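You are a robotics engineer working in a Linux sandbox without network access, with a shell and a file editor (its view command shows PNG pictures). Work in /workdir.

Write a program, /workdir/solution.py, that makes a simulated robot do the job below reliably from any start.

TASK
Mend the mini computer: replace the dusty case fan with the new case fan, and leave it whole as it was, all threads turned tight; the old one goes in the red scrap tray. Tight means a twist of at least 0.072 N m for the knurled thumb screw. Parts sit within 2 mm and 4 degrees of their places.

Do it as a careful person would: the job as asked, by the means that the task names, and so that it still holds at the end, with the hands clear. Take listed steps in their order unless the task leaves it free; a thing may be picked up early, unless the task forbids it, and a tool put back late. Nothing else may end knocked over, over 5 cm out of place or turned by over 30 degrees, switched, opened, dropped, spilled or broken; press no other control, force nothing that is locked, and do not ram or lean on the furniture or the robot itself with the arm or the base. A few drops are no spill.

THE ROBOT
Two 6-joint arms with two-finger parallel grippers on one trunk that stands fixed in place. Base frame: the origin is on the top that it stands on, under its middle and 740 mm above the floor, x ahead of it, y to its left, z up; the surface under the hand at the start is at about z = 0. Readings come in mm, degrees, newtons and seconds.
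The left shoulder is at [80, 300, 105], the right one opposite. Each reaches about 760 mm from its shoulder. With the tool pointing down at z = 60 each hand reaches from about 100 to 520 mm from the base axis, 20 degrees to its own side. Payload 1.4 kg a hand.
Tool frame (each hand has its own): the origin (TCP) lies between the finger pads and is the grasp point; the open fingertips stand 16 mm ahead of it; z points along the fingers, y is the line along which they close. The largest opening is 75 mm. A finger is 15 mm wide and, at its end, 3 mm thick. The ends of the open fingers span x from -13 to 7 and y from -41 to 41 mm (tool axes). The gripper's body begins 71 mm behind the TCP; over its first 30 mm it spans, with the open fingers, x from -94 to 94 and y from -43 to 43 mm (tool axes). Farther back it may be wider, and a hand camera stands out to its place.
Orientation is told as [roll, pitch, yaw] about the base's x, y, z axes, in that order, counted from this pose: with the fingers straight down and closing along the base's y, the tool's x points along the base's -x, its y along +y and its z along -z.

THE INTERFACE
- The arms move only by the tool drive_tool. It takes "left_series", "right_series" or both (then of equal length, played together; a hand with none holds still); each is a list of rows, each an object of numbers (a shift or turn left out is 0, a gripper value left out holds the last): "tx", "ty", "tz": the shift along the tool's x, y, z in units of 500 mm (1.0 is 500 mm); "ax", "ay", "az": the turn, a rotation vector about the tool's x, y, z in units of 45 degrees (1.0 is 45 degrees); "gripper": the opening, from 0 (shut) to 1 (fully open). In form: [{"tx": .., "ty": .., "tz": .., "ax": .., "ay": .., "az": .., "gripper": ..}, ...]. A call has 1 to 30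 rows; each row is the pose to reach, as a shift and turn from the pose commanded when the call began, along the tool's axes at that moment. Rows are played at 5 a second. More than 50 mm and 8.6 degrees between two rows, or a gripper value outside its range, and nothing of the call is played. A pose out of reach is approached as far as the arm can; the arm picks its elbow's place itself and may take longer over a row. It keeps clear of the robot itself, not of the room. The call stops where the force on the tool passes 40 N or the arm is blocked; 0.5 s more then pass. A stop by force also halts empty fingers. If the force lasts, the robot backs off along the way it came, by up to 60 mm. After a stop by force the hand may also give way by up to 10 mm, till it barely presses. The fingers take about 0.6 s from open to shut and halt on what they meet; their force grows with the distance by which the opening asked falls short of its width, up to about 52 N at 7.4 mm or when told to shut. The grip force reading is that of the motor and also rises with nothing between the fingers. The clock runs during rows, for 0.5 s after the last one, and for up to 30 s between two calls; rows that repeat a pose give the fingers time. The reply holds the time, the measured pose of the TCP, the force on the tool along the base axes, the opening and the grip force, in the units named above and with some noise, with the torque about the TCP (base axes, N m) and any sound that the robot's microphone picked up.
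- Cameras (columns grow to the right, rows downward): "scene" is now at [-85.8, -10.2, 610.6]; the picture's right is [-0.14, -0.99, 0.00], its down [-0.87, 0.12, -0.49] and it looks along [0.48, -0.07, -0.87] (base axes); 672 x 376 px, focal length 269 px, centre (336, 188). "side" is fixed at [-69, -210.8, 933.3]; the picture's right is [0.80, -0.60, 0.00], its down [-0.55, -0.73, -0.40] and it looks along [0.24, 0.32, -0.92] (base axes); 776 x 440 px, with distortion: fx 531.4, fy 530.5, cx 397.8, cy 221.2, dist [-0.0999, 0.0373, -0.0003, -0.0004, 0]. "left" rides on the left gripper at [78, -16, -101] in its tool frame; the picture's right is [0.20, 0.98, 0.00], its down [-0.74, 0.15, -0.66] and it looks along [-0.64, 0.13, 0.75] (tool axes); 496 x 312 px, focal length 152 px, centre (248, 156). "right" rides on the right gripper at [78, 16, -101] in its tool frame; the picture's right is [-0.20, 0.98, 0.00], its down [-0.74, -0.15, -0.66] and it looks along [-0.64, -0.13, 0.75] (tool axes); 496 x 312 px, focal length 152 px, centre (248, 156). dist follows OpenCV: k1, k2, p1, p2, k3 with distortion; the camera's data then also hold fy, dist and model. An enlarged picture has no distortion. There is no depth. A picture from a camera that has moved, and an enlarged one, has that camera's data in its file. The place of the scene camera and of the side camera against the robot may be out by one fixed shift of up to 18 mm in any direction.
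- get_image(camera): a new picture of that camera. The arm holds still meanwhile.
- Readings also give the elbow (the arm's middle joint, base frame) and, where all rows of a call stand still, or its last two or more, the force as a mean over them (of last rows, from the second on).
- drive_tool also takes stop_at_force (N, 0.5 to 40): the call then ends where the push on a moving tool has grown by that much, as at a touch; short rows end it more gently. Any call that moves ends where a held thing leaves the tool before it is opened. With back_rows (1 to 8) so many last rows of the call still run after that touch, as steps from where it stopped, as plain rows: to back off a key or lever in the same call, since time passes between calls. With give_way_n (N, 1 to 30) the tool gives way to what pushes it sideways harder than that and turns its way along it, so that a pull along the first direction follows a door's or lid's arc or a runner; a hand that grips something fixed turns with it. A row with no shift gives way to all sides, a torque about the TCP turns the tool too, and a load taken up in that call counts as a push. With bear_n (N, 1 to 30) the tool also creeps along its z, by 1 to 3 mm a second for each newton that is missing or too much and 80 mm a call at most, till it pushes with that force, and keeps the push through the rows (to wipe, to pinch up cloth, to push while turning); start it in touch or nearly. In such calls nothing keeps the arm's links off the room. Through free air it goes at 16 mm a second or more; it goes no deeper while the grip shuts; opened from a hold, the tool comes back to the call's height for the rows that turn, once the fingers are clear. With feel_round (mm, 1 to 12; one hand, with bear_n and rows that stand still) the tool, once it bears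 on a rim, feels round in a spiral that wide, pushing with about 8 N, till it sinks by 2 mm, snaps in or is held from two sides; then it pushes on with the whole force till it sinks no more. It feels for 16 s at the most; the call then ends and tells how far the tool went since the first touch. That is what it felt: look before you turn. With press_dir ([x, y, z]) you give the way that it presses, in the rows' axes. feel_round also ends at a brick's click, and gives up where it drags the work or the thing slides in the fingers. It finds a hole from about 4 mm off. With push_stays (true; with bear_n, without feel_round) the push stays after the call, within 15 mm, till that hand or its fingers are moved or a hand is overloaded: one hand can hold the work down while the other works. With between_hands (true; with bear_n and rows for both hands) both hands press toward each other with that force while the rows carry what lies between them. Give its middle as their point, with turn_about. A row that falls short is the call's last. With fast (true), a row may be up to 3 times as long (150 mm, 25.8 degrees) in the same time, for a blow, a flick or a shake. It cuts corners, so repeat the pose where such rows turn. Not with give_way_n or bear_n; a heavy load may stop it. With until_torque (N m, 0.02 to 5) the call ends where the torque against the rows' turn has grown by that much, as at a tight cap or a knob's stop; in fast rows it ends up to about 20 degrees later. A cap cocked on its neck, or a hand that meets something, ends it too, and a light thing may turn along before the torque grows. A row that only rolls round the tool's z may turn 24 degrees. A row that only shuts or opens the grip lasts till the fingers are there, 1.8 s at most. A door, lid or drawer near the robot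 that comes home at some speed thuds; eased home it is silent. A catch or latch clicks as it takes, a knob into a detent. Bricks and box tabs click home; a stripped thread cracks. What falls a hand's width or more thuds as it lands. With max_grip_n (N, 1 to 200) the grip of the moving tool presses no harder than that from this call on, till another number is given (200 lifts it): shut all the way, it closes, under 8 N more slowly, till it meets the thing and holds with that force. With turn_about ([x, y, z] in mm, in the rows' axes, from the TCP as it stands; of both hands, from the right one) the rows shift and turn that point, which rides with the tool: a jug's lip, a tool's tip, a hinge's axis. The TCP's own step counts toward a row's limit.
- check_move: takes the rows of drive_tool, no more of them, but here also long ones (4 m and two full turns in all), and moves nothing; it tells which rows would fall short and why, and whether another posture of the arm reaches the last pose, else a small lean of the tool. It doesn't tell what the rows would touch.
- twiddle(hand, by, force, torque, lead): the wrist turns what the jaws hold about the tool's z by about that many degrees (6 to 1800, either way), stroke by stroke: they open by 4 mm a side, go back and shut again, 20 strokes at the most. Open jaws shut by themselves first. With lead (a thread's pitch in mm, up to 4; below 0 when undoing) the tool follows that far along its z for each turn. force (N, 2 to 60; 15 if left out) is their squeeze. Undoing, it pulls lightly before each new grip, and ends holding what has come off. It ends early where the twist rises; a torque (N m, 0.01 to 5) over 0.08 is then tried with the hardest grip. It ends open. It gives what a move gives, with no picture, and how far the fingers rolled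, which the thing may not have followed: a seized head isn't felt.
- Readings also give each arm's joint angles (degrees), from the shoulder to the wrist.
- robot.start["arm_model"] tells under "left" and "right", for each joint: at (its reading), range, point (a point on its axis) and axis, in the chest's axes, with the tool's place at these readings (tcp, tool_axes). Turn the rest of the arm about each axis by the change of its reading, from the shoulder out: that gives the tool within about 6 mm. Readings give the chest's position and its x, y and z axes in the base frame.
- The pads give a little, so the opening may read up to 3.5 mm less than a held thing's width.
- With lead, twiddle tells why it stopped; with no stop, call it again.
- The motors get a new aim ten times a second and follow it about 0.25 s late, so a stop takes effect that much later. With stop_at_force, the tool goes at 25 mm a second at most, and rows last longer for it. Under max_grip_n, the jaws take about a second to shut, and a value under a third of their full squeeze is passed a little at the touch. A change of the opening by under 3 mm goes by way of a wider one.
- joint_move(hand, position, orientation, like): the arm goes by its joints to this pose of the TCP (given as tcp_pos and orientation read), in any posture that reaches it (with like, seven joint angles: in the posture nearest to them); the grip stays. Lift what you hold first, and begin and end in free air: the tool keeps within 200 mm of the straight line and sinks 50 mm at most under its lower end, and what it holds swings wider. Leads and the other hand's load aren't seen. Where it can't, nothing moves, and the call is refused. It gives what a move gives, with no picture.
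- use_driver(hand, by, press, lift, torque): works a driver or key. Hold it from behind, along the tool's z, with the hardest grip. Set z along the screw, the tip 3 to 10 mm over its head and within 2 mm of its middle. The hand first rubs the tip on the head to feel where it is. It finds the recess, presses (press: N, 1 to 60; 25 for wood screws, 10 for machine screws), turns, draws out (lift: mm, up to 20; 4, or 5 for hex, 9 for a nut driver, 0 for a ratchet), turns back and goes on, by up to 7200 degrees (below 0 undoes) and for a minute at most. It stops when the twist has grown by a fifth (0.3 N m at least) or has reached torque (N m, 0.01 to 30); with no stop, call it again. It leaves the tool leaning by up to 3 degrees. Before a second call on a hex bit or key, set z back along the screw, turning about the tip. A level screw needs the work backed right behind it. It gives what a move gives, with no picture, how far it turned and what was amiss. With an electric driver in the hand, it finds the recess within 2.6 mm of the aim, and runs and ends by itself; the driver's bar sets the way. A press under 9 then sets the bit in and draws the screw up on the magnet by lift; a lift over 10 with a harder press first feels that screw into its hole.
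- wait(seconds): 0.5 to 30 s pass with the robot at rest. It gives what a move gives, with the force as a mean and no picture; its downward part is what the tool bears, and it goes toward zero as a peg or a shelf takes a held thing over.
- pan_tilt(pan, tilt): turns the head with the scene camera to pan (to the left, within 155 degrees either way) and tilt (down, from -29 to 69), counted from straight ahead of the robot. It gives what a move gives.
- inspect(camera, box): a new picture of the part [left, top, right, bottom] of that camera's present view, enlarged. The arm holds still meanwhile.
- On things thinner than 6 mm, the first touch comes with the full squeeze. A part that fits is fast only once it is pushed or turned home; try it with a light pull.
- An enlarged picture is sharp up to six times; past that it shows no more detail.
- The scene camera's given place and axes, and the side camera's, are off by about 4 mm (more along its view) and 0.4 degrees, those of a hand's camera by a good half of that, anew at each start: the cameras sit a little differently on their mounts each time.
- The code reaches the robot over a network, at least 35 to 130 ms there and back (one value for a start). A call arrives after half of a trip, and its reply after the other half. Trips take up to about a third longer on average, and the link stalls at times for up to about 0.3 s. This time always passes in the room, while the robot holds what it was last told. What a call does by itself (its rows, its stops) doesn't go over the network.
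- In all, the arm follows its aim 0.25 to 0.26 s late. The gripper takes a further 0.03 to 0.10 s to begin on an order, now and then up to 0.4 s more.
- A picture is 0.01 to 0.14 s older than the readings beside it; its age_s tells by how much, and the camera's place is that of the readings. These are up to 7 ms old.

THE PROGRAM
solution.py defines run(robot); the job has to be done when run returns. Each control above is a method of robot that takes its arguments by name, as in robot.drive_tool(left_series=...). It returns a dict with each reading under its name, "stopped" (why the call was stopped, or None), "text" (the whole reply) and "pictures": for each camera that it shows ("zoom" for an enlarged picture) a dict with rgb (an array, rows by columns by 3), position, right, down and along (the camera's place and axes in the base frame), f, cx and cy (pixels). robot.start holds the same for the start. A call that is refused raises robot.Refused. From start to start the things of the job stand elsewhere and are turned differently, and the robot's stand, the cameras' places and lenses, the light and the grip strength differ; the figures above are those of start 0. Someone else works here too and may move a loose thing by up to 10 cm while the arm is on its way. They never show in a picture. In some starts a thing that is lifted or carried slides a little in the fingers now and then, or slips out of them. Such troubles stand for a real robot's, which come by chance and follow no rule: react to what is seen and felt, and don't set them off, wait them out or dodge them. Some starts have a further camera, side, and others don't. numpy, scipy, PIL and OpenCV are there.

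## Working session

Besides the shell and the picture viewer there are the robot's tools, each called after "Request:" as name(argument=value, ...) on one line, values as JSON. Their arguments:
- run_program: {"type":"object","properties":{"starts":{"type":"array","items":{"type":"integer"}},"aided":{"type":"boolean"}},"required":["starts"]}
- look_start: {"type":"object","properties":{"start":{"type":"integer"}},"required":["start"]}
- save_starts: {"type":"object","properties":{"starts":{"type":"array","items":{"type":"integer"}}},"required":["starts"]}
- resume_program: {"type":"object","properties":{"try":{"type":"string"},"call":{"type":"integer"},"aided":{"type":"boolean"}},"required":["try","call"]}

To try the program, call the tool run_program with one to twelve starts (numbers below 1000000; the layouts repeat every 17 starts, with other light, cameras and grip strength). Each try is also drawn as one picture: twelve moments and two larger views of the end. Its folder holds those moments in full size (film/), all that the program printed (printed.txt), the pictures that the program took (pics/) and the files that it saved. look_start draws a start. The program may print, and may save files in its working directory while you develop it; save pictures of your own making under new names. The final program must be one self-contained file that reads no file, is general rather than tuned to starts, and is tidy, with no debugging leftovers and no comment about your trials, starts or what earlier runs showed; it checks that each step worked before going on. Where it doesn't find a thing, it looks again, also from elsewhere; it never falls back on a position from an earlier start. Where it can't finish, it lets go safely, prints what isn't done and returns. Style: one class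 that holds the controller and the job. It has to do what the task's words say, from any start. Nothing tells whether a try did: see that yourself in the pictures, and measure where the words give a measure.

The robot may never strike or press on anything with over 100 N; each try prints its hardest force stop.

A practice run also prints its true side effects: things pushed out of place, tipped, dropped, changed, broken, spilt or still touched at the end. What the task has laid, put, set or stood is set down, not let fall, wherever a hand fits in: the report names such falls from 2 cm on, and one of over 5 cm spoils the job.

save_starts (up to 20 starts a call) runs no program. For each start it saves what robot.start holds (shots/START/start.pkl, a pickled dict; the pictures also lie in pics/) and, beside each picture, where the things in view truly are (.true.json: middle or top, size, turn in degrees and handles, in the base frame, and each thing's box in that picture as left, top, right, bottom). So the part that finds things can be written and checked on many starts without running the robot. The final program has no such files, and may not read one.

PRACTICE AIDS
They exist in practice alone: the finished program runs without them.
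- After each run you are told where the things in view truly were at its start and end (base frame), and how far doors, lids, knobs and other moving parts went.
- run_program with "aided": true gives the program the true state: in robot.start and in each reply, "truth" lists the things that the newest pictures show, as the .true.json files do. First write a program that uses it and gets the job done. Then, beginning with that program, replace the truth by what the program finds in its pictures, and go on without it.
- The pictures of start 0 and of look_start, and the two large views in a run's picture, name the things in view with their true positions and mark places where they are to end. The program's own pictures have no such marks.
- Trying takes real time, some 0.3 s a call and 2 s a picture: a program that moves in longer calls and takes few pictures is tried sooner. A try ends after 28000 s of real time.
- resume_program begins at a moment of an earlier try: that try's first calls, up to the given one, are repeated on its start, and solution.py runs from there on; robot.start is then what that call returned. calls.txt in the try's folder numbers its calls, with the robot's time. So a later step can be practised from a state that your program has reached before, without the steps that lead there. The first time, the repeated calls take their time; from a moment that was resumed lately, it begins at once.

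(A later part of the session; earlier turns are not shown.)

Request:
run_program(starts=[75,65,58,31,66,73], aided=true)

```text
start 75: the program ran to its end; ended at 899 s after 734 calls; force stops 0; side effects: none; picture: runs/047_start75/film.png
truly, at the start (base frame, mm): new case fan middle [24.0, 137.0, 5.0], turned 52.0 degrees; mini computer lid middle [265.0, 130.0, 63.0], turned -90.0 degrees; knurled thumb screw middle [206.0, 71.0, 63.0], turned -90.0 degrees; scrap top [240.0, -70.0, 4.0], turned -90.0 degrees; green cross screwdriver middle [381.0, 485.0, 70.0], turned -90.0 degrees; leaflet middle [471.0, -30.0, 133.0], turned -85.0 degrees; screwdriver foot middle [380.0, 485.0, 20.0], turned -90.0 degrees; mini computer middle [265.0, 130.0, 29.0], turned -90.0 degrees; netbook blower middle [288.0, 480.0, 4.0], turned -90.0 degrees; red scrap tray middle [240.0, -70.0, 15.0], turned -90.0 degrees; screw rail middle [200.0, 465.0, 9.0], turned -90.0 degrees; flat netbook battery middle [290.0, 592.0, 17.0], turned 0.0 degrees; battery rest middle [290.0, 585.0, 6.0], turned 0.0 degrees; black pack lid middle [345.0, -560.0, 14.0], turned -90.0 degrees; nickel contact plate middle [167.0, -490.0, 15.0], turned -90.0 degrees; green guard board middle [222.0, -550.0, 15.0], turned -90.0 degrees
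truly, at the end (base frame, mm): new case fan middle [527.0, 342.0, 5.0], turned -2.0 degrees; orange air duct middle [132.0, 38.0, 5.0], turned 178.0 degrees; blue drive bridge middle [454.0, 377.0, 7.0], turned 88.0 degrees; mini computer lid middle [324.0, 333.0, 11.0], turned -92.0 degrees; knurled thumb screw middle [262.0, 277.0, 13.0], turned 82.0 degrees; dusty case fan middle [239.0, -70.0, 9.0], turned -90.0 degrees; scrap top [240.0, -70.0, 4.0], turned -90.0 degrees; green cross screwdriver middle [381.0, 485.0, 70.0], turned -90.0 degrees; screwdriver foot middle [380.0, 485.0, 20.0], turned -90.0 degrees; nickel contact plate middle [167.0, -570.0, 15.0], turned -90.0 degrees; nickel contact plate middle [167.0, -530.0, 15.0], turned -90.0 degrees; slotted parts block middle [182.0, -550.0, 7.0], turned -90.0 degrees; nickel contact plate middle [167.0, -490.0, 15.0], turned -90.0 degrees; green guard board middle [222.0, -550.0, 15.0], turned -90.0 degrees; netbook blower middle [288.0, 480.0, 4.0], turned -90.0 degrees; mini computer middle [265.0, 130.0, 29.0], turned -90.0 degrees
Trouble: the left arm fell short.
Trouble: the left arm fell short.
Trouble: the left arm's way is barred: out of reach.
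Trouble: the left arm's way is barred: out of reach.
Trouble: the left arm's way is barred: out of reach.
Trouble: the left arm's way is barred: out of reach.
Trouble: the left arm's way is barred: out of reach.
Trouble: the left arm's way is barred: out of reach.
Trouble: the left arm's way is barred: out of reach.
Trouble: the left arm's way is barred: out of reach.
Trouble: the left arm's way is barred: out of reach.
Trouble: the left arm's way is barred: out of reach.
Trouble: the left arm's way is barred: out of reach.
Trouble: the left arm's way is barred: out of reach.
Trouble: the left arm's way is barred: out of reach.
Trouble: the left arm's way is barred: out of reach.
Not done: fit the new fan; fit the air duct; fit the drive bridge; fit the lid; tighten the thumb screw; look the work over.

start 65: the program ran to its end; ended at 1497 s after 1017 calls; force stops 0; side effects: none; picture: runs/047_start65/film.png
truly, at the start (base frame, mm): new case fan middle [143.0, 201.0, 5.0], turned 112.0 degrees; mini computer lid middle [215.0, -20.0, 63.0], turned -90.0 degrees; knurled thumb screw middle [156.0, -79.0, 63.0], turned -90.0 degrees; scrap top [190.0, -220.0, 4.0], turned -90.0 degrees; green cross screwdriver middle [331.0, 335.0, 70.0], turned -90.0 degrees; screwdriver foot middle [330.0, 335.0, 20.0], turned -90.0 degrees; red scrap tray middle [190.0, -220.0, 15.0], turned -90.0 degrees; netbook blower middle [238.0, 330.0, 4.0], turned -90.0 degrees; flat netbook battery middle [240.0, 442.0, 17.0], turned 0.0 degrees; leaflet middle [410.0, -73.0, 133.0], turned -89.0 degrees; screw rail middle [150.0, 315.0, 9.0], turned -90.0 degrees; mini computer middle [215.0, -20.0, 29.0], turned -90.0 degrees; leaflet middle [489.0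, 650.0, 133.0], turned -90.0 degrees; blue netbook middle [235.0, 650.0, 13.0], turned -90.0 degrees; nickel contact plate middle [117.0, -640.0, 15.0], turned -90.0 degrees; black pack lid middle [295.0, -710.0, 14.0], turned -90.0 degrees
truly, at the end (base frame, mm): new case fan middle [193.0, -9.0, 25.0], turned 90.0 degrees; mini computer lid middle [214.0, -21.0, 63.0], turned -89.0 degrees; knurled thumb screw middle [156.0, -81.0, 63.0], turned 53.0 degrees; dusty case fan middle [190.0, -219.0, 9.0], turned -90.0 degrees; scrap top [189.0, -220.0, 4.0], turned -90.0 degrees; nickel contact plate middle [117.0, -640.0, 15.0], turned -90.0 degrees; nickel contact plate middle [117.0, -680.0, 15.0], turned -90.0 degrees; nickel contact plate middle [117.0, -720.0, 15.0], turned -90.0 degrees; slotted parts block middle [132.0, -700.0, 7.0], turned -90.0 degrees; green guard board middle [172.0, -700.0, 15.0], turned -90.0 degrees; blue netbook middle [235.0, 650.0, 13.0], turned -90.0 degrees; flat netbook battery middle [240.0, 442.0, 17.0], turned 0.0 degrees; black pack lid middle [295.0, -710.0, 14.0], turned -90.0 degrees; screw rail middle [150.0, 315.0, 9.0], turned -90.0 degrees; netbook blower middle [238.0, 330.0, 4.0], turned -90.0 degrees; green cross screwdriver middle [331.0, 335.0, 70.0], turned -90.0 degrees
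Trouble: something is in the way under the air duct.
Trouble: the right arm's way is barred: stopped in row 28 (right hand): the held thing left the tool; the commanded pose is now the measured one.
The thumb screw bears 0.22 N m.
Done.

start 58: the program ran to its end; ended at 864 s after 739 calls; force stops 0; side effects: none; picture: runs/047_start58/film.png
truly, at the start (base frame, mm): new case fan middle [24.0, 137.0, 5.0], turned 52.0 degrees; mini computer lid middle [265.0, 130.0, 63.0], turned -90.0 degrees; knurled thumb screw middle [206.0, 71.0, 63.0], turned -90.0 degrees; scrap top [240.0, -70.0, 4.0], turned -90.0 degrees; green cross screwdriver middle [381.0, 485.0, 70.0], turned -90.0 degrees; leaflet middle [471.0, -30.0, 133.0], turned -85.0 degrees; screwdriver foot middle [380.0, 485.0, 20.0], turned -90.0 degrees; mini computer middle [265.0, 130.0, 29.0], turned -90.0 degrees; netbook blower middle [288.0, 480.0, 4.0], turned -90.0 degrees; red scrap tray middle [240.0, -70.0, 15.0], turned -90.0 degrees; screw rail middle [200.0, 465.0, 9.0], turned -90.0 degrees; flat netbook battery middle [290.0, 592.0, 17.0], turned 0.0 degrees; battery rest middle [290.0, 585.0, 6.0], turned 0.0 degrees; black pack lid middle [345.0, -560.0, 14.0], turned -90.0 degrees; nickel contact plate middle [167.0, -490.0, 15.0], turned -90.0 degrees; green guard board middle [222.0, -550.0, 15.0], turned -90.0 degrees
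truly, at the end (base frame, mm): new case fan middle [532.0, 343.0, 5.0], turned -2.0 degrees; orange air duct middle [132.0, 38.0, 5.0], turned 178.0 degrees; blue drive bridge middle [450.0, 376.0, 7.0], turned 89.0 degrees; mini computer lid middle [324.0, 334.0, 11.0], turned -92.0 degrees; knurled thumb screw middle [262.0, 278.0, 13.0], turned 82.0 degrees; dusty case fan middle [240.0, -71.0, 9.0], turned -90.0 degrees; scrap top [240.0, -70.0, 4.0], turned -90.0 degrees; green cross screwdriver middle [381.0, 485.0, 70.0], turned -90.0 degrees; screwdriver foot middle [380.0, 485.0, 20.0], turned -90.0 degrees; nickel contact plate middle [167.0, -570.0, 15.0], turned -90.0 degrees; nickel contact plate middle [167.0, -530.0, 15.0], turned -90.0 degrees; slotted parts block middle [182.0, -550.0, 7.0], turned -90.0 degrees; nickel contact plate middle [167.0, -490.0, 15.0], turned -90.0 degrees; green guard board middle [222.0, -550.0, 15.0], turned -90.0 degrees; netbook blower middle [288.0, 480.0, 4.0], turned -90.0 degrees; mini computer middle [265.0, 130.0, 29.0], turned -90.0 degrees
Trouble: the left arm fell short.
Trouble: the left arm's way is barred: out of reach.
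Trouble: the left arm's way is barred: out of reach.
Trouble: the left arm's way is barred: out of reach.
Trouble: the left arm's way is barred: out of reach.
Trouble: the left arm's way is barred: out of reach.
Trouble: the left arm's way is barred: out of reach.
Trouble: the left arm's way is barred: out of reach.
Trouble: the left arm's way is barred: out of reach.
Trouble: the left arm's way is barred: out of reach.
Trouble: the left arm's way is barred: out of reach.
Trouble: the left arm's way is barred: out of reach.
Trouble: the left arm's way is barred: out of reach.
Trouble: the left arm's way is barred: out of reach.
Trouble: the left arm's way is barred: out of reach.
Trouble: the left arm's way is barred: out of reach.
Not done: fit the new fan; fit the air duct; fit the drive bridge; fit the lid; tighten the thumb screw; look the work over.

start 31: the program ran to its end; ended at 1367 s after 941 calls; force stops 0; side effects: none; picture: runs/047_start31/film.png
truly, at the start (base frame, mm): new case fan middle [143.0, 201.0, 5.0], turned 112.0 degrees; mini computer lid middle [215.0, -20.0, 63.0], turned -90.0 degrees; knurled thumb screw middle [156.0, -79.0, 63.0], turned -90.0 degrees; scrap top [190.0, -220.0, 4.0], turned -90.0 degrees; green cross screwdriver middle [331.0, 335.0, 70.0], turned -90.0 degrees; screwdriver foot middle [330.0, 335.0, 20.0], turned -90.0 degrees; red scrap tray middle [190.0, -220.0, 15.0], turned -90.0 degrees; netbook blower middle [238.0, 330.0, 4.0], turned -90.0 degrees; flat netbook battery middle [240.0, 442.0, 17.0], turned 0.0 degrees; leaflet middle [410.0, -73.0, 133.0], turned -89.0 degrees; screw rail middle [150.0, 315.0, 9.0], turned -90.0 degrees; mini computer middle [215.0, -20.0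, 29.0], turned -90.0 degrees; leaflet middle [489.0, 650.0, 133.0], turned -90.0 degrees; blue netbook middle [235.0, 650.0, 13.0], turned -90.0 degrees; nickel contact plate middle [117.0, -640.0, 15.0], turned -90.0 degrees; black pack lid middle [295.0, -710.0, 14.0], turned -90.0 degrees
truly, at the end (base frame, mm): new case fan middle [192.0, -9.0, 25.0], turned 90.0 degrees; mini computer lid middle [214.0, -21.0, 63.0], turned -90.0 degrees; knurled thumb screw middle [155.0, -80.0, 63.0], turned 46.0 degrees; dusty case fan middle [190.0, -219.0, 9.0], turned -91.0 degrees; scrap top [190.0, -220.0, 4.0], turned -90.0 degrees; nickel contact plate middle [117.0, -640.0, 15.0], turned -90.0 degrees; nickel contact plate middle [117.0, -680.0, 15.0], turned -90.0 degrees; nickel contact plate middle [117.0, -720.0, 15.0], turned -90.0 degrees; slotted parts block middle [132.0, -700.0, 7.0], turned -90.0 degrees; green guard board middle [172.0, -700.0, 15.0], turned -90.0 degrees; blue netbook middle [235.0, 650.0, 13.0], turned -90.0 degrees; flat netbook battery middle [240.0, 442.0, 17.0], turned 0.0 degrees; black pack lid middle [295.0, -710.0, 14.0], turned -90.0 degrees; screw rail middle [150.0, 315.0, 9.0], turned -90.0 degrees; netbook blower middle [238.0, 330.0, 4.0], turned -90.0 degrees; green cross screwdriver middle [331.0, 335.0, 70.0], turned -90.0 degrees
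Trouble: the right arm's way is barred: stopped in row 16 (right hand): the held thing left the tool; the commanded pose is now the measured one.
The thumb screw bears 0.24 N m.
Done.

start 66: the program ran to its end; ended at 1312 s after 882 calls; force stops 0; side effects: none; picture: runs/047_start66/film.png
truly, at the start (base frame, mm): new case fan middle [166.0, 122.0, 5.0], turned -142.0 degrees; mini computer lid middle [215.0, -20.0, 63.0], turned -90.0 degrees; knurled thumb screw middle [156.0, -79.0, 63.0], turned -90.0 degrees; scrap top [165.0, -176.0, 4.0], turned 91.0 degrees; green cross screwdriver middle [331.0, 335.0, 70.0], turned -90.0 degrees; screwdriver foot middle [330.0, 335.0, 20.0], turned -90.0 degrees; netbook blower middle [238.0, 330.0, 4.0], turned -90.0 degrees; red scrap tray middle [165.0, -176.0, 15.0], turned 91.0 degrees; flat netbook battery middle [240.0, 442.0, 17.0], turned 0.0 degrees; leaflet middle [427.0, -64.0, 133.0], turned -88.0 degrees; screw rail middle [150.0, 315.0, 9.0], turned -90.0 degrees; mini computer middle [215.0, -20.0, 29.0], turned -90.0 degrees; leaflet middle [489.0, 650.0, 133.0], turned -90.0 degrees; blue netbook middle [235.0, 650.0, 13.0], turned -90.0 degrees; nickel contact plate middle [117.0, -640.0, 15.0], turned -90.0 degrees; black pack lid middle [295.0, -710.0, 14.0], turned -90.0 degrees
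truly, at the end (base frame, mm): new case fan middle [193.0, -8.0, 25.0], turned 180.0 degrees; mini computer lid middle [215.0, -20.0, 63.0], turned -90.0 degrees; knurled thumb screw middle [156.0, -80.0, 63.0], turned 33.0 degrees; dusty case fan middle [165.0, -175.0, 9.0], turned -90.0 degrees; scrap top [165.0, -176.0, 4.0], turned 90.0 degrees; nickel contact plate middle [117.0, -640.0, 15.0], turned -90.0 degrees; nickel contact plate middle [117.0, -680.0, 15.0], turned -90.0 degrees; nickel contact plate middle [117.0, -720.0, 15.0], turned -90.0 degrees; slotted parts block middle [132.0, -700.0, 7.0], turned -90.0 degrees; green guard board middle [172.0, -700.0, 15.0], turned -90.0 degrees; blue netbook middle [235.0, 650.0, 13.0], turned -90.0 degrees; black pack lid middle [295.0, -710.0, 14.0], turned -90.0 degrees; flat netbook battery middle [240.0, 442.0, 17.0], turned 0.0 degrees; screw rail middle [150.0, 315.0, 9.0], turned -90.0 degrees; netbook blower middle [238.0, 330.0, 4.0], turned -90.0 degrees; green cross screwdriver middle [331.0, 335.0, 70.0], turned -90.0 degrees
The thumb screw bears 0.21 N m.
Done.

start 73: the program ran to its end; ended at 1350 s after 953 calls; force stops 0; side effects: none; picture: runs/047_start73/film.png
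truly, at the start (base frame, mm): new case fan middle [129.0, 14.0, 5.0], turned 44.0 degrees; mini computer lid middle [265.0, -70.0, 63.0], turned -90.0 degrees; knurled thumb screw middle [206.0, -129.0, 63.0], turned -90.0 degrees; scrap top [240.0, -270.0, 4.0], turned -90.0 degrees; green cross screwdriver middle [381.0, 285.0, 70.0], turned -90.0 degrees; screwdriver foot middle [380.0, 285.0, 20.0], turned -90.0 degrees; red scrap tray middle [240.0, -270.0, 15.0], turned -90.0 degrees; netbook blower middle [288.0, 280.0, 4.0], turned -90.0 degrees; flat netbook battery middle [290.0, 392.0, 17.0], turned 0.0 degrees; screw rail middle [200.0, 265.0, 9.0], turned -90.0 degrees; leaflet middle [469.0, -98.0, 133.0], turned -88.0 degrees; mini computer middle [265.0, -70.0, 29.0], turned -90.0 degrees; leaflet middle [539.0, 600.0, 133.0], turned -90.0 degrees; blue netbook middle [285.0, 600.0, 13.0], turned -90.0 degrees; nickel contact plate middle [167.0, -690.0, 15.0], turned -90.0 degrees
truly, at the end (base frame, mm): new case fan middle [242.0, -59.0, 25.0], turned -90.0 degrees; mini computer lid middle [265.0, -70.0, 63.0], turned -90.0 degrees; knurled thumb screw middle [206.0, -130.0, 63.0], turned 24.0 degrees; dusty case fan middle [240.0, -270.0, 9.0], turned -90.0 degrees; scrap top [240.0, -270.0, 4.0], turned -90.0 degrees; nickel contact plate middle [167.0, -690.0, 15.0], turned -90.0 degrees; nickel contact plate middle [167.0, -730.0, 15.0], turned -90.0 degrees; nickel contact plate middle [167.0, -770.0, 15.0], turned -90.0 degrees; slotted parts block middle [182.0, -750.0, 7.0], turned -90.0 degrees; green guard board middle [222.0, -750.0, 15.0], turned -90.0 degrees; blue netbook middle [285.0, 600.0, 13.0], turned -90.0 degrees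; black pack lid middle [345.0, -760.0, 14.0], turned -90.0 degrees; flat netbook battery middle [290.0, 392.0, 17.0], turned 0.0 degrees; screw rail middle [200.0, 265.0, 9.0], turned -90.0 degrees
Trouble: the right arm's way is barred: stopped in row 10 (right hand): the held thing left the tool; the commanded pose is now the measured one.
The thumb screw bears 0.28 N m.
Done.
```

```bash
cd /workdir; V=1 W=230 ./L 047_start58/ | awk '/STEP 6/{f=1} f' | grep -v -E "check|fit |learn" | head -48; V=1 W=130 ./L 047_start58/ | awk '/STEP 6/{f=1} /HOLDS/{if(f)exit} f' | grep check | awk '{print $1,$6,$7,$8,$9,$10,$11,$12,$13,$14,$15,$16,$17,$18,$19,$20}' | head -14; for s in 65 31 73; do echo == $s; W=200 ./L 047_start$s/ | grep -E -A1 "STEP [6-9]|plan ->|RAISED" | grep -E "STEP|plan|RAISED|TRUTH"; done
```

```text
 448 708 . l 2 [226.2,-91.9,82.5] F [-0.8,2.8,-3.0] Tz -0.04 o 65.2 
 449 710 . l 7 [225.2,-90.9,112.8] F [-2.8,4.8,-3.4] Tz -0.02 o 65.2 
 449 710 glide miss [-0.2 0.3 -1.1 -0.1 -0. -0.]
 449 710 BUILD_IN new fan 
 449 710 SURVEY 
 450 717 . l 30 [309.9,345.2,191.0] F [-0.3,-0.5,-3.3] Tz 0.05 o 65.2 
 451 722 . l 27 [59.0,651.3,192.6] F [0.7,-1.5,0.5] Tz 0.01 o 65.2 
 488 722 HOLDS l y-90 t20:14.4; l y90 t20:19.6;
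 488 722 plan -> None
 536 722 plan -> None
 637 722 plan -> [left,(0.0,4.4,18.7 y-90.0 t20.0),(504.0,360.0,0.0 y-0.0 t0.0)] from (7.7,135.6,-0.4 y54.1 t1.0) strain 5.7 2.5
 637 722 PICK left new fan (0.0,4.4,18.7 y-90.0 t20.0) 
 638 743 . l 2 [58.5,651.7,192.3] F [0.8,-6.1,-4.2] Tz 0.04 o 61.3 
 639 749 . l 30 [290.9,204.2,193.3] F [3.9,-0.9,3.7] Tz -0.07 o 61.3 
 640 755 . l 26 [-13.1,119.5,115.3] F [-0.1,-2.5,2.4] Tz -0.05 o 61.3 
 642 760 . l 10 {'stop_at_force': 28} [-7.5,108.8,44.7] F [-0.9,0.2,1.9] Tz 0.05 o 61.3 
 642 760 glide miss [1.1 -0.1 -0.6 0.5 -0.5 0.]
 644 762 . l 5 {'stop_at_force': 28} [-9.3,112.3,45.3] F [-0.6,-2.4,0.5] Tz -0.06 o 61.3 
 644 762 glide miss [0.6 0. -0.1 -0.2 0.2 0.1]
 646 764 . l 4 {'stop_at_force': 22} [-8.7,112.5,38.0] F [-0.5,-0.5,2.2] Tz -0.08 o 61.3 
 647 765 . l 4 {'stop_at_force': 22} [-9.5,112.9,30.8] F [0.0,-0.7,2.0] Tz -0.02 o 61.3 
 648 766 . l 2 {'stop_at_force': 22} [-9.5,111.8,29.7] F [0.1,1.2,1.6] Tz -0.01 o 61.3 
 648 766 feel miss [0.4 0.1 -1.1 -0.2 -0.1 -0.]
 649 768 . l 2 {'max_grip_n': 25} [-9.8,111.1,29.5] F [-0.3,0.5,-0.5] Tz 0.03 o 49.3 
 650 769 . l 4 {'stop_at_force': 22} [-9.9,112.1,35.2] F [-0.7,1.1,-3.5] Tz 0.02 o 49.3 
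 651 770 . l 4 {'stop_at_force': 22} [-9.5,112.0,40.0] F [0.4,0.2,-2.5] Tz 0.0 o 49.3 
 652 772 . l 4 {'stop_at_force': 22} [-9.3,112.2,46.4] F [-0.3,-0.7,-3.2] Tz 0.01 o 49.3 
 653 773 . l 3 {'stop_at_force': 22} [-9.3,112.7,50.2] F [2.0,1.2,-2.6] Tz 0.0 o 49.3 
 653 773 feel miss [-0. 0.6 -1.4 -0. 0.2 -0.]
 654 773 TRUTH new[24,137,25]y52; duct[132,38,5]y178; lid[324,334,11]y-92; screw[262,278,13]y82; compu[265,130,29]y-90; tray[240,-70,15]y-90
 655 780 . l 30 [353.0,246.6,95.6] F [-4.3,-1.2,-2.4] Tz 0.09 o 49.3 
 656 784 . l 15 [531.5,348.8,63.7] F [-10.4,-2.4,-2.8] Tz 0.03 o 49.3 
 656 784 SET_DOWN left (504.0,360.0,0.0 y-0.0 t0.0) 
 657 786 . l 5 [532.1,348.1,53.8] F [9.8,1.5,0.9] Tz 0.06 o 49.3 
 657 786 glide miss [-0.7 -0.2 -2.3 -0. 0.3 0.1]
 658 786 LOWER left (504.0,360.0,0.0 y-0.0 t0.0) 
 659 787 . l 4 {'stop_at_force': 22} [533.1,348.2,46.5] F [7.8,1.9,1.8] Tz 0.06 o 49.3 
 660 789 . l 4 {'stop_at_force': 22} [534.1,348.5,41.4] F [-0.8,-0.7,1.6] Tz 0.04 o 49.3 
 661 790 . l 4 {'stop_at_force': 22} [533.6,348.4,35.1] F [1.1,-0.4,2.0] Tz 0.04 o 49.3 
 662 792 . l 4 {'stop_at_force': 22} [535.1,348.5,29.7] F [0.3,-0.9,1.5] Tz 0.05 o 49.3 
 663 793 . l 4 {'stop_at_force': 22} [535.2,348.3,24.0] F [0.3,-0.2,1.9] Tz 0.08 o 49.3 
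 664 794 . l 4 {'stop_at_force': 22} [534.8,348.4,21.6] F [-2.4,-1.6,8.6] Tz 0.06 o 49.3 
 665 796 . l 3 {'stop_at_force': 22} [534.7,348.8,20.6] F [4.2,1.0,16.8] Tz 0.03 o 49.3 
 665 796 feel HELD [1.1 0. 7. -0.1 -0.2 -0.]
 665 796 LET_GO left 
 666 797 . l 5 [535.4,349.7,26.0] F [-10.1,-2.2,-1.2] Tz 0.09 o 49.3 
 667 798 . l 2 [535.5,350.0,26.0] F [-2.2,-0.5,0.7] Tz 0.04 o 59.4 
 668 800 . l 9 [534.3,350.4,77.0] F [-10.4,-2.6,-2.8] Tz 0.06 o 59.4 
459 22: the arm would meet the robot's body; short by 74.0 mm and 0.0 degrees;
460 22: the arm would meet the robot's body; short by 10.0 mm and 0.0 degrees;
461 22: the arm would meet the robot's body; short by 13.0 mm and 0.0 degrees;
462 22: the arm would meet the robot's body; short by 16.0 mm and 0.0 degrees;
463 22: the arm would meet the robot's body; short by 20.0 mm and 0.0 degrees;
464 22: the arm would meet the robot's body; short by 26.0 mm and 0.0 degrees;
466 23: the arm would meet the robot's body; short by 44.0 mm and 0.0 degrees;
470 22: the arm would meet the robot's body; short by 71.0 mm and 1.0 degrees;
471 22: the arm would meet the robot's body; short by 60.0 mm and 1.0 degrees;
472 22: the arm would meet the robot's body; short by 42.0 mm and 0.0 degrees;
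474 21: the arm would meet the robot's body; short by 4.0 mm and 1.0 degrees;
476 22: the arm would meet the robot's body; short by 26.0 mm and 0.0 degrees;
480 21: joint 6 at its end (1 is at the shoulder); short by 15.0 mm
481 21: joint 6 at its end (1 is at the shoulder); short by 22.0 mm
== 65
 206 456 plan -> [right,(0.0,0.0,28.0 y-0.0 t0.0),(280.0,-392.0,0.0 y-0.0 t0.0)] from (218.8,-13.9,52.1 y2.2 t0.0) strain 0.2 0.0
 262 527 plan -> [left,(0.0,0.0,22.5 y-90.0 t0.0),(248.0,152.0,0.0 y-0.0 t0.0)] from (207.6,-13.5,42.4 y2.3 t0.5) strain 0.3 0.0
 350 594 plan -> [right,(0.0,0.0,19.5 y-0.0 t0.0),(408.0,-440.0,0.0 y-90.0 t0.0)] from (227.9,-0.8,29.2 y2.3 t0.2) strain 0.2 0.1
 368 644 RAISED lower RuntimeError('something is in the way under the air duct')
 368 644 TRUTH new[143,201,5]y112; duct[391,-452,5]y180; lid[263,-400,11]y-92; screw[204,-459,13]y94t20; tray[190,-220,15]y-90
 409 657 plan -> [right,(0.0,0.0,19.5 y180.0 t0.0),(408.0,-424.0,0.0 y-90.0 t0.0)] from (407.2,-435.5,3.3 y-88.2 t0.4) strain 1.5 1.2
 482 722 plan -> [right,(0.0,0.0,19.5 y-0.0 t0.0),(200.4,-211.9,4.0 y1.7 t0.0)] from (197.9,-1.9,18.7 y2.3 t0.1) strain 0.3 0.8
 512 782 STEP 6 fit the new fan
 547 795 plan -> [left,(0.0,0.0,19.5 y-0.0 t0.0),(196.9,-2.1,20.1 y2.3 t0.1)] from (141.6,206.4,-1.0 y23.6 t0.2) strain 10.0 0.4
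 630 891 STEP 7 fit the air duct
 654 907 plan -> [right,(0.0,0.0,19.5 y-0.0 t0.0),(226.6,-0.7,30.1 y2.4 t0.1)] from (409.0,-422.8,-0.4 y-90.3 t0.1) strain 0.1 0.2
 671 949 RAISED build_in RuntimeError("the right arm's way is barred: stopped in row 28 (right hand): the held thing left the tool; the commanded pose is now the measured one")
 671 949 TRUTH new[193,-9,25]y90; duct[282,-177,5]y178; lid[263,-400,11]y-92; screw[204,-459,13]y94t20; tray[189,-220,15]y-90
 721 963 plan -> [right,(0.0,0.0,19.5 y-0.0 t0.0),(226.6,-0.6,30.0 y2.4 t0.1)] from (291.9,-166.5,0.2 y-89.9 t0.3) strain 1.9 0.2
 758 1042 STEP 8 fit the drive bridge
 784 1054 plan -> [left,(0.0,0.0,22.5 y-90.0 t0.0),(207.3,-13.1,42.6 y2.4 t0.1)] from (258.8,150.5,-3.1 y0.0 t0.5) strain 0.0 0.3
 816 1106 STEP 9 fit the lid
 840 1119 plan -> [right,(0.0,0.0,28.0 y-0.0 t0.0),(219.9,-13.6,52.0 y2.3 t0.1)] from (282.9,-392.4,-2.1 y0.0 t0.2) strain 0.0 0.2
== 31
 199 431 plan -> [right,(0.0,0.0,28.0 y-0.0 t0.0),(280.0,-392.0,0.0 y-0.0 t0.0)] from (217.1,-15.6,52.0 y1.7 t0.0) strain 0.2 0.0
 214 469 RAISED set_aside RuntimeError("the right arm's way is barred: stopped in row 16 (right hand): the held thing left the tool; the commanded pose is now the measured one")
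 214 469 TRUTH new[143,201,5]y112; lid[234,-137,56]y-93t13; screw[173,-193,47]y92t13; compu[214,-20,29]y-90; tray[190,-220,15]y-90
 258 484 plan -> [right,(0.0,0.0,28.0 y90.0 t0.0),(280.0,-392.0,0.0 y-0.0 t0.0)] from (241.0,-128.1,45.2 y-1.4 t12.9) strain 0.1 1.4
 313 572 plan -> [left,(0.0,0.0,22.5 y-90.0 t0.0),(248.0,152.0,0.0 y-0.0 t0.0)] from (205.6,-14.8,43.3 y1.8 t0.2) strain 0.3 0.0
 414 635 plan -> [right,(0.0,0.0,19.5 y-0.0 t0.0),(408.0,-440.0,0.0 y-90.0 t0.0)] from (225.8,-2.3,30.3 y1.8 t0.1) strain 0.2 0.1
 490 709 plan -> [right,(0.0,0.0,19.5 y-0.0 t0.0),(197.5,-213.5,4.0 y1.4 t0.0)] from (196.1,-3.1,19.5 y1.7 t0.1) strain 0.3 1.0
 519 763 STEP 6 fit the new fan
 549 776 plan -> [left,(0.0,0.0,19.5 y90.0 t0.0),(195.5,-3.2,20.1 y-88.2 t0.2)] from (141.2,205.3,-1.4 y-66.7 t0.2) strain 9.9 0.4
 596 840 STEP 7 fit the air duct
 628 856 plan -> [right,(0.0,0.0,19.5 y180.0 t0.0),(225.3,-2.4,30.1 y1.8 t0.1)] from (408.5,-444.1,-0.0 y-90.4 t0.2) strain 1.4 2.4
 663 908 STEP 8 fit the drive bridge
 691 923 plan -> [left,(0.0,0.0,22.5 y-90.0 t0.0),(205.7,-14.9,42.6 y1.8 t0.1)] from (259.2,153.3,-4.4 y0.2 t0.8) strain 0.0 0.3
 734 981 STEP 9 fit the lid
 758 994 plan -> [right,(0.0,0.0,28.0 y-0.0 t0.0),(218.3,-15.5,52.0 y1.8 t0.1)] from (280.5,-397.6,-2.0 y-0.1 t0.2) strain 0.0 0.2
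== 73
 192 426 plan -> [right,(0.0,0.0,28.0 y-0.0 t0.0),(312.0,-456.0,0.0 y-0.0 t0.0)] from (275.4,-67.2,52.0 y0.6 t0.0) strain 0.0 0.0
 264 489 plan -> [right,(0.0,0.0,22.5 y90.0 t0.0),(264.0,72.0,0.0 y-90.0 t0.0)] from (265.1,-66.7,41.3 y0.5 t0.6) strain 0.1 1.6
 327 555 plan -> [right,(0.0,0.0,19.5 y-0.0 t0.0),(120.0,-104.0,0.0 y-0.0 t0.0)] from (284.2,-54.6,30.4 y0.7 t0.0) strain 0.1 1.0
 397 621 plan -> [right,(0.0,0.0,19.5 y-0.0 t0.0),(253.7,-266.0,4.0 y0.7 t0.0)] from (254.7,-54.5,19.3 y0.8 t0.1) strain 0.1 0.1
 433 680 STEP 6 fit the new fan
 494 692 plan -> [right,(0.0,0.0,19.5 y180.0 t0.0),(254.0,-54.9,19.7 y-179.4 t0.4)] from (140.9,15.5,-2.8 y-45.3 t0.9) strain 1.9 0.1
 557 772 STEP 7 fit the air duct
 593 788 plan -> [right,(0.0,0.0,19.5 y-0.0 t0.0),(284.4,-54.4,29.6 y0.6 t0.3)] from (120.0,-107.3,-0.6 y-0.4 t0.6) strain 1.0 0.1
 608 822 RAISED build_in RuntimeError("the right arm's way is barred: stopped in row 10 (right hand): the held thing left the tool; the commanded pose is now the measured one")
 608 822 TRUTH new[242,-58,25]y-90; duct[145,-87,35]y-90t33; lid[296,-460,11]y-91; screw[238,-519,13]y77t20; compu[265,-70,29]y-90; tray[240,-270,15]y-90
 650 838 plan -> [left,(0.0,0.0,19.5 y-0.0 t0.0),(284.4,-54.4,29.7 y0.6 t0.3)] from (159.8,-75.5,31.0 y0.5 t33.6) strain 2.6 1.4
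 682 895 STEP 8 fit the drive bridge
 718 911 plan -> [right,(0.0,0.0,22.5 y90.0 t0.0),(263.6,-65.5,42.3 y0.7 t0.3)] from (264.5,70.6,-3.4 y-90.1 t0.8) strain 1.6 0.1
 752 966 STEP 9 fit the lid
 781 978 plan -> [right,(0.0,0.0,28.0 y-0.0 t0.0),(275.7,-65.4,51.7 y0.7 t0.3)] from (315.2,-455.8,-2.5 y0.1 t0.2) strain 0.0 0.0
```

```bash
cd /workdir && wc -l src/*.py && cat src/d_arm.py
```

```text
  128 src/a_geom.py
  142 src/b_models.py
  148 src/c_vis.py
  117 src/d_arm.py
  838 src/e_job.py
 1373 total
# ---------------------------------------------------------------- the arms

JOINTS = [0, 1, 3, 4, 5, 6]    # the readings list one joint that these arms lack
FRICTION = np.array([0.06, 0.2, 0.11, 0.3, 0.44, 0.47])    # how far each motor stays behind its aim
PLAY = np.array([0.14, 0.06, 0.02, 0.06, 0.08, 0.05])      # how far each link stays behind its motor
BEND = 3                       # the joint that bends the wrist down
WRIST = (-44, 0, -131)         # the last joint in the tool frame
HOVER, ALOFT = 106.0, 185.0    # heights of the TCP: just over the computer, and over all that stands about


def read_pose(readings, side):
    roll, pitch, yaw = readings[side + "_orientation"]
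    axes = rotation((0, 0, yaw)) @ rotation((0, pitch, 0)) @ rotation((roll, 0, 0))
    return frame(readings[side + "_tcp_pos"], axes=axes) @ DOWN


def read_joints(readings, side):
    return np.array(readings[side + "_joint angles"], float)[JOINTS]


def make_arm(start, side):
    model = start["arm_model"][side]
    zero, limits, points, axes = (np.array(model[key], float)[JOINTS] for key in ("at", "range", "point", "axis"))
    chest = frame(start["chest position"], axes=squared(np.transpose(start["chest axes"])))
    return SimpleNamespace(side=side, outward=1 if side == "left" else -1, zero=zero, limits=limits, points=points,
                           axes=axes / norm(axes, axis=1, keepdims=True), chest=chest, base=apply(chest, points[0]),
                           tool=frame(model["tcp"], axes=squared(np.transpose(model["tool_axes"]))),
                           aim=read_pose(start, side), links=read_joints(start, side), lead=np.zeros(6),
                           mount=inv(read_pose(start, side)) @ make_view(start["pictures"][side]).pose,
                           due=None, held=None, in_hand=None)


def chain(arm, joints):
    """The tool's pose at these joint angles, and how one degree of each joint shifts and turns it."""
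    pose, points, axes = arm.chest, [], []
    for point, axis, angle in zip(arm.points, arm.axes, joints - arm.zero):
        points.append(apply(pose, point))
        axes.append(pose[:3, :3] @ axis)
        turn = rotation(axis * angle)
        pose = pose @ frame(point - turn @ point, axes=turn)
    pose = pose @ arm.tool
    return pose, np.c_[np.radians(np.cross(axes, pose[:3, 3] - points)), axes].T


def solve(arm, goal, joints, most=np.inf):
    """The joint angles, near the given ones, for the goal. Past the `most` that the wrist bends, the hand leans."""
    weights = np.diag([1, 1, 1, 0.01, 0.01, 0.01])
    for _ in range(25):
        pose, slopes = chain(arm, joints)
        give = inv(slopes.T @ weights @ slopes + 1e-5 * np.eye(6))
        change = give @ slopes.T @ weights @ gap(pose, goal)
        change -= give[BEND] / give[BEND, BEND] * max(joints[BEND] + change[BEND] - most, 0)
        joints = joints + change / max(1.0, abs(change).max() / 25)
        if abs(change).max() < 0.05:
            break
    return joints


def bearing(arm, point):
    """Distance and direction of a point from the arm's base."""
    x, y = point[:2] - arm.base[:2]
    return np.hypot(x, y), np.degrees(np.arctan2(y, x))


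def around(arm, reach, direction, z, roll=0.0):
    """A hand pose told from the arm's base."""
    return hand_pose(apply(frame((*arm.base[:2], z), direction), (reach, 0, 0)), direction + roll)


def aloft(arm, direction, roll=0.0):
    """A hand pose above all that stands on the table; the angles count toward the arm's own side."""
    return around(arm, 235, direction * arm.outward, ALOFT, roll * arm.outward)


def strain(arm, pose):
    """Near 0 where the arm works at ease, past 1 toward the ends of its range and close to the trunk."""
    reach, direction = bearing(arm, apply(pose, WRIST))
    roll = wrapped(yaw_of(pose) - direction)
    from_trunk = norm(np.linspace(arm.base[:2], pose[:2, 3], 20), axis=1).min()
    return sum(part ** 6 for part in ((reach - 320) / 120, roll / 100, direction / 115, 145 / from_trunk))


def straight(start, goal, step, turn=6.0):
    way = gap(start, goal)
    count = int(max(norm(way[:3]) / step, norm(way[3:]) / turn)) + 1
    return [moved(start, way * (k + 1) / count) for k in range(count)]


def filled(poses, step, turn):
    """The way through these poses, from the first on, in steps no longer than these."""
    return [pose for start, goal in zip(poses, poses[1:]) for pose in straight(start, goal, step, turn)]


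def across_table(arm, start, goal, berth):
    """The hand's track on the table: straight, but it gives the arm's base this berth and turns as the wrist can."""
    (near, first), (far, last) = bearing(arm, start[:3, 3]), bearing(arm, goal[:3, 3])
    rolls = wrapped(yaw_of(start) - first), wrapped(yaw_of(goal) - last)
    count = int(max(norm(gap(start, goal)[:3]) / 18, abs(last - first) / 5, abs(rolls[1] - rolls[0]) / 6)) + 2
    parts = np.linspace(0, 1, count)
    sines = parts * np.sinc(parts * min(abs(last - first), 100) / 180)
    on_line = sines[-1] / (sines[::-1] / near + sines / far)
    reaches = np.maximum(on_line, np.minimum(np.linspace(near, far, count), berth))
    track = [around(arm, reach, direction, 0, roll)
             for reach, direction, roll in zip(reaches, np.linspace(first, last, count), np.linspace(*rolls, count))]
    leans = [gap(np.eye(4), inv(track[k]) @ at_height(pose, 0)) for k, pose in ((0, start), (-1, goal))]
    return [pose @ moved(np.eye(4), lean) for pose, lean in zip(track, np.linspace(*leans, count))]


def rows_for(start, aims):
    rows, turn = [], np.zeros(3)
    for aim in aims:
        step = gap(np.eye(4), inv(start) @ aim)
        turn = step[3:] * (1 - 360 / norm(step[3:]) if norm(step[3:] - turn) > 180 else 1)
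        rows.append(dict(zip(("tx", "ty", "tz", "ax", "ay", "az"), np.r_[step[:3] / 500, turn / 45].tolist())))
    return rows
```

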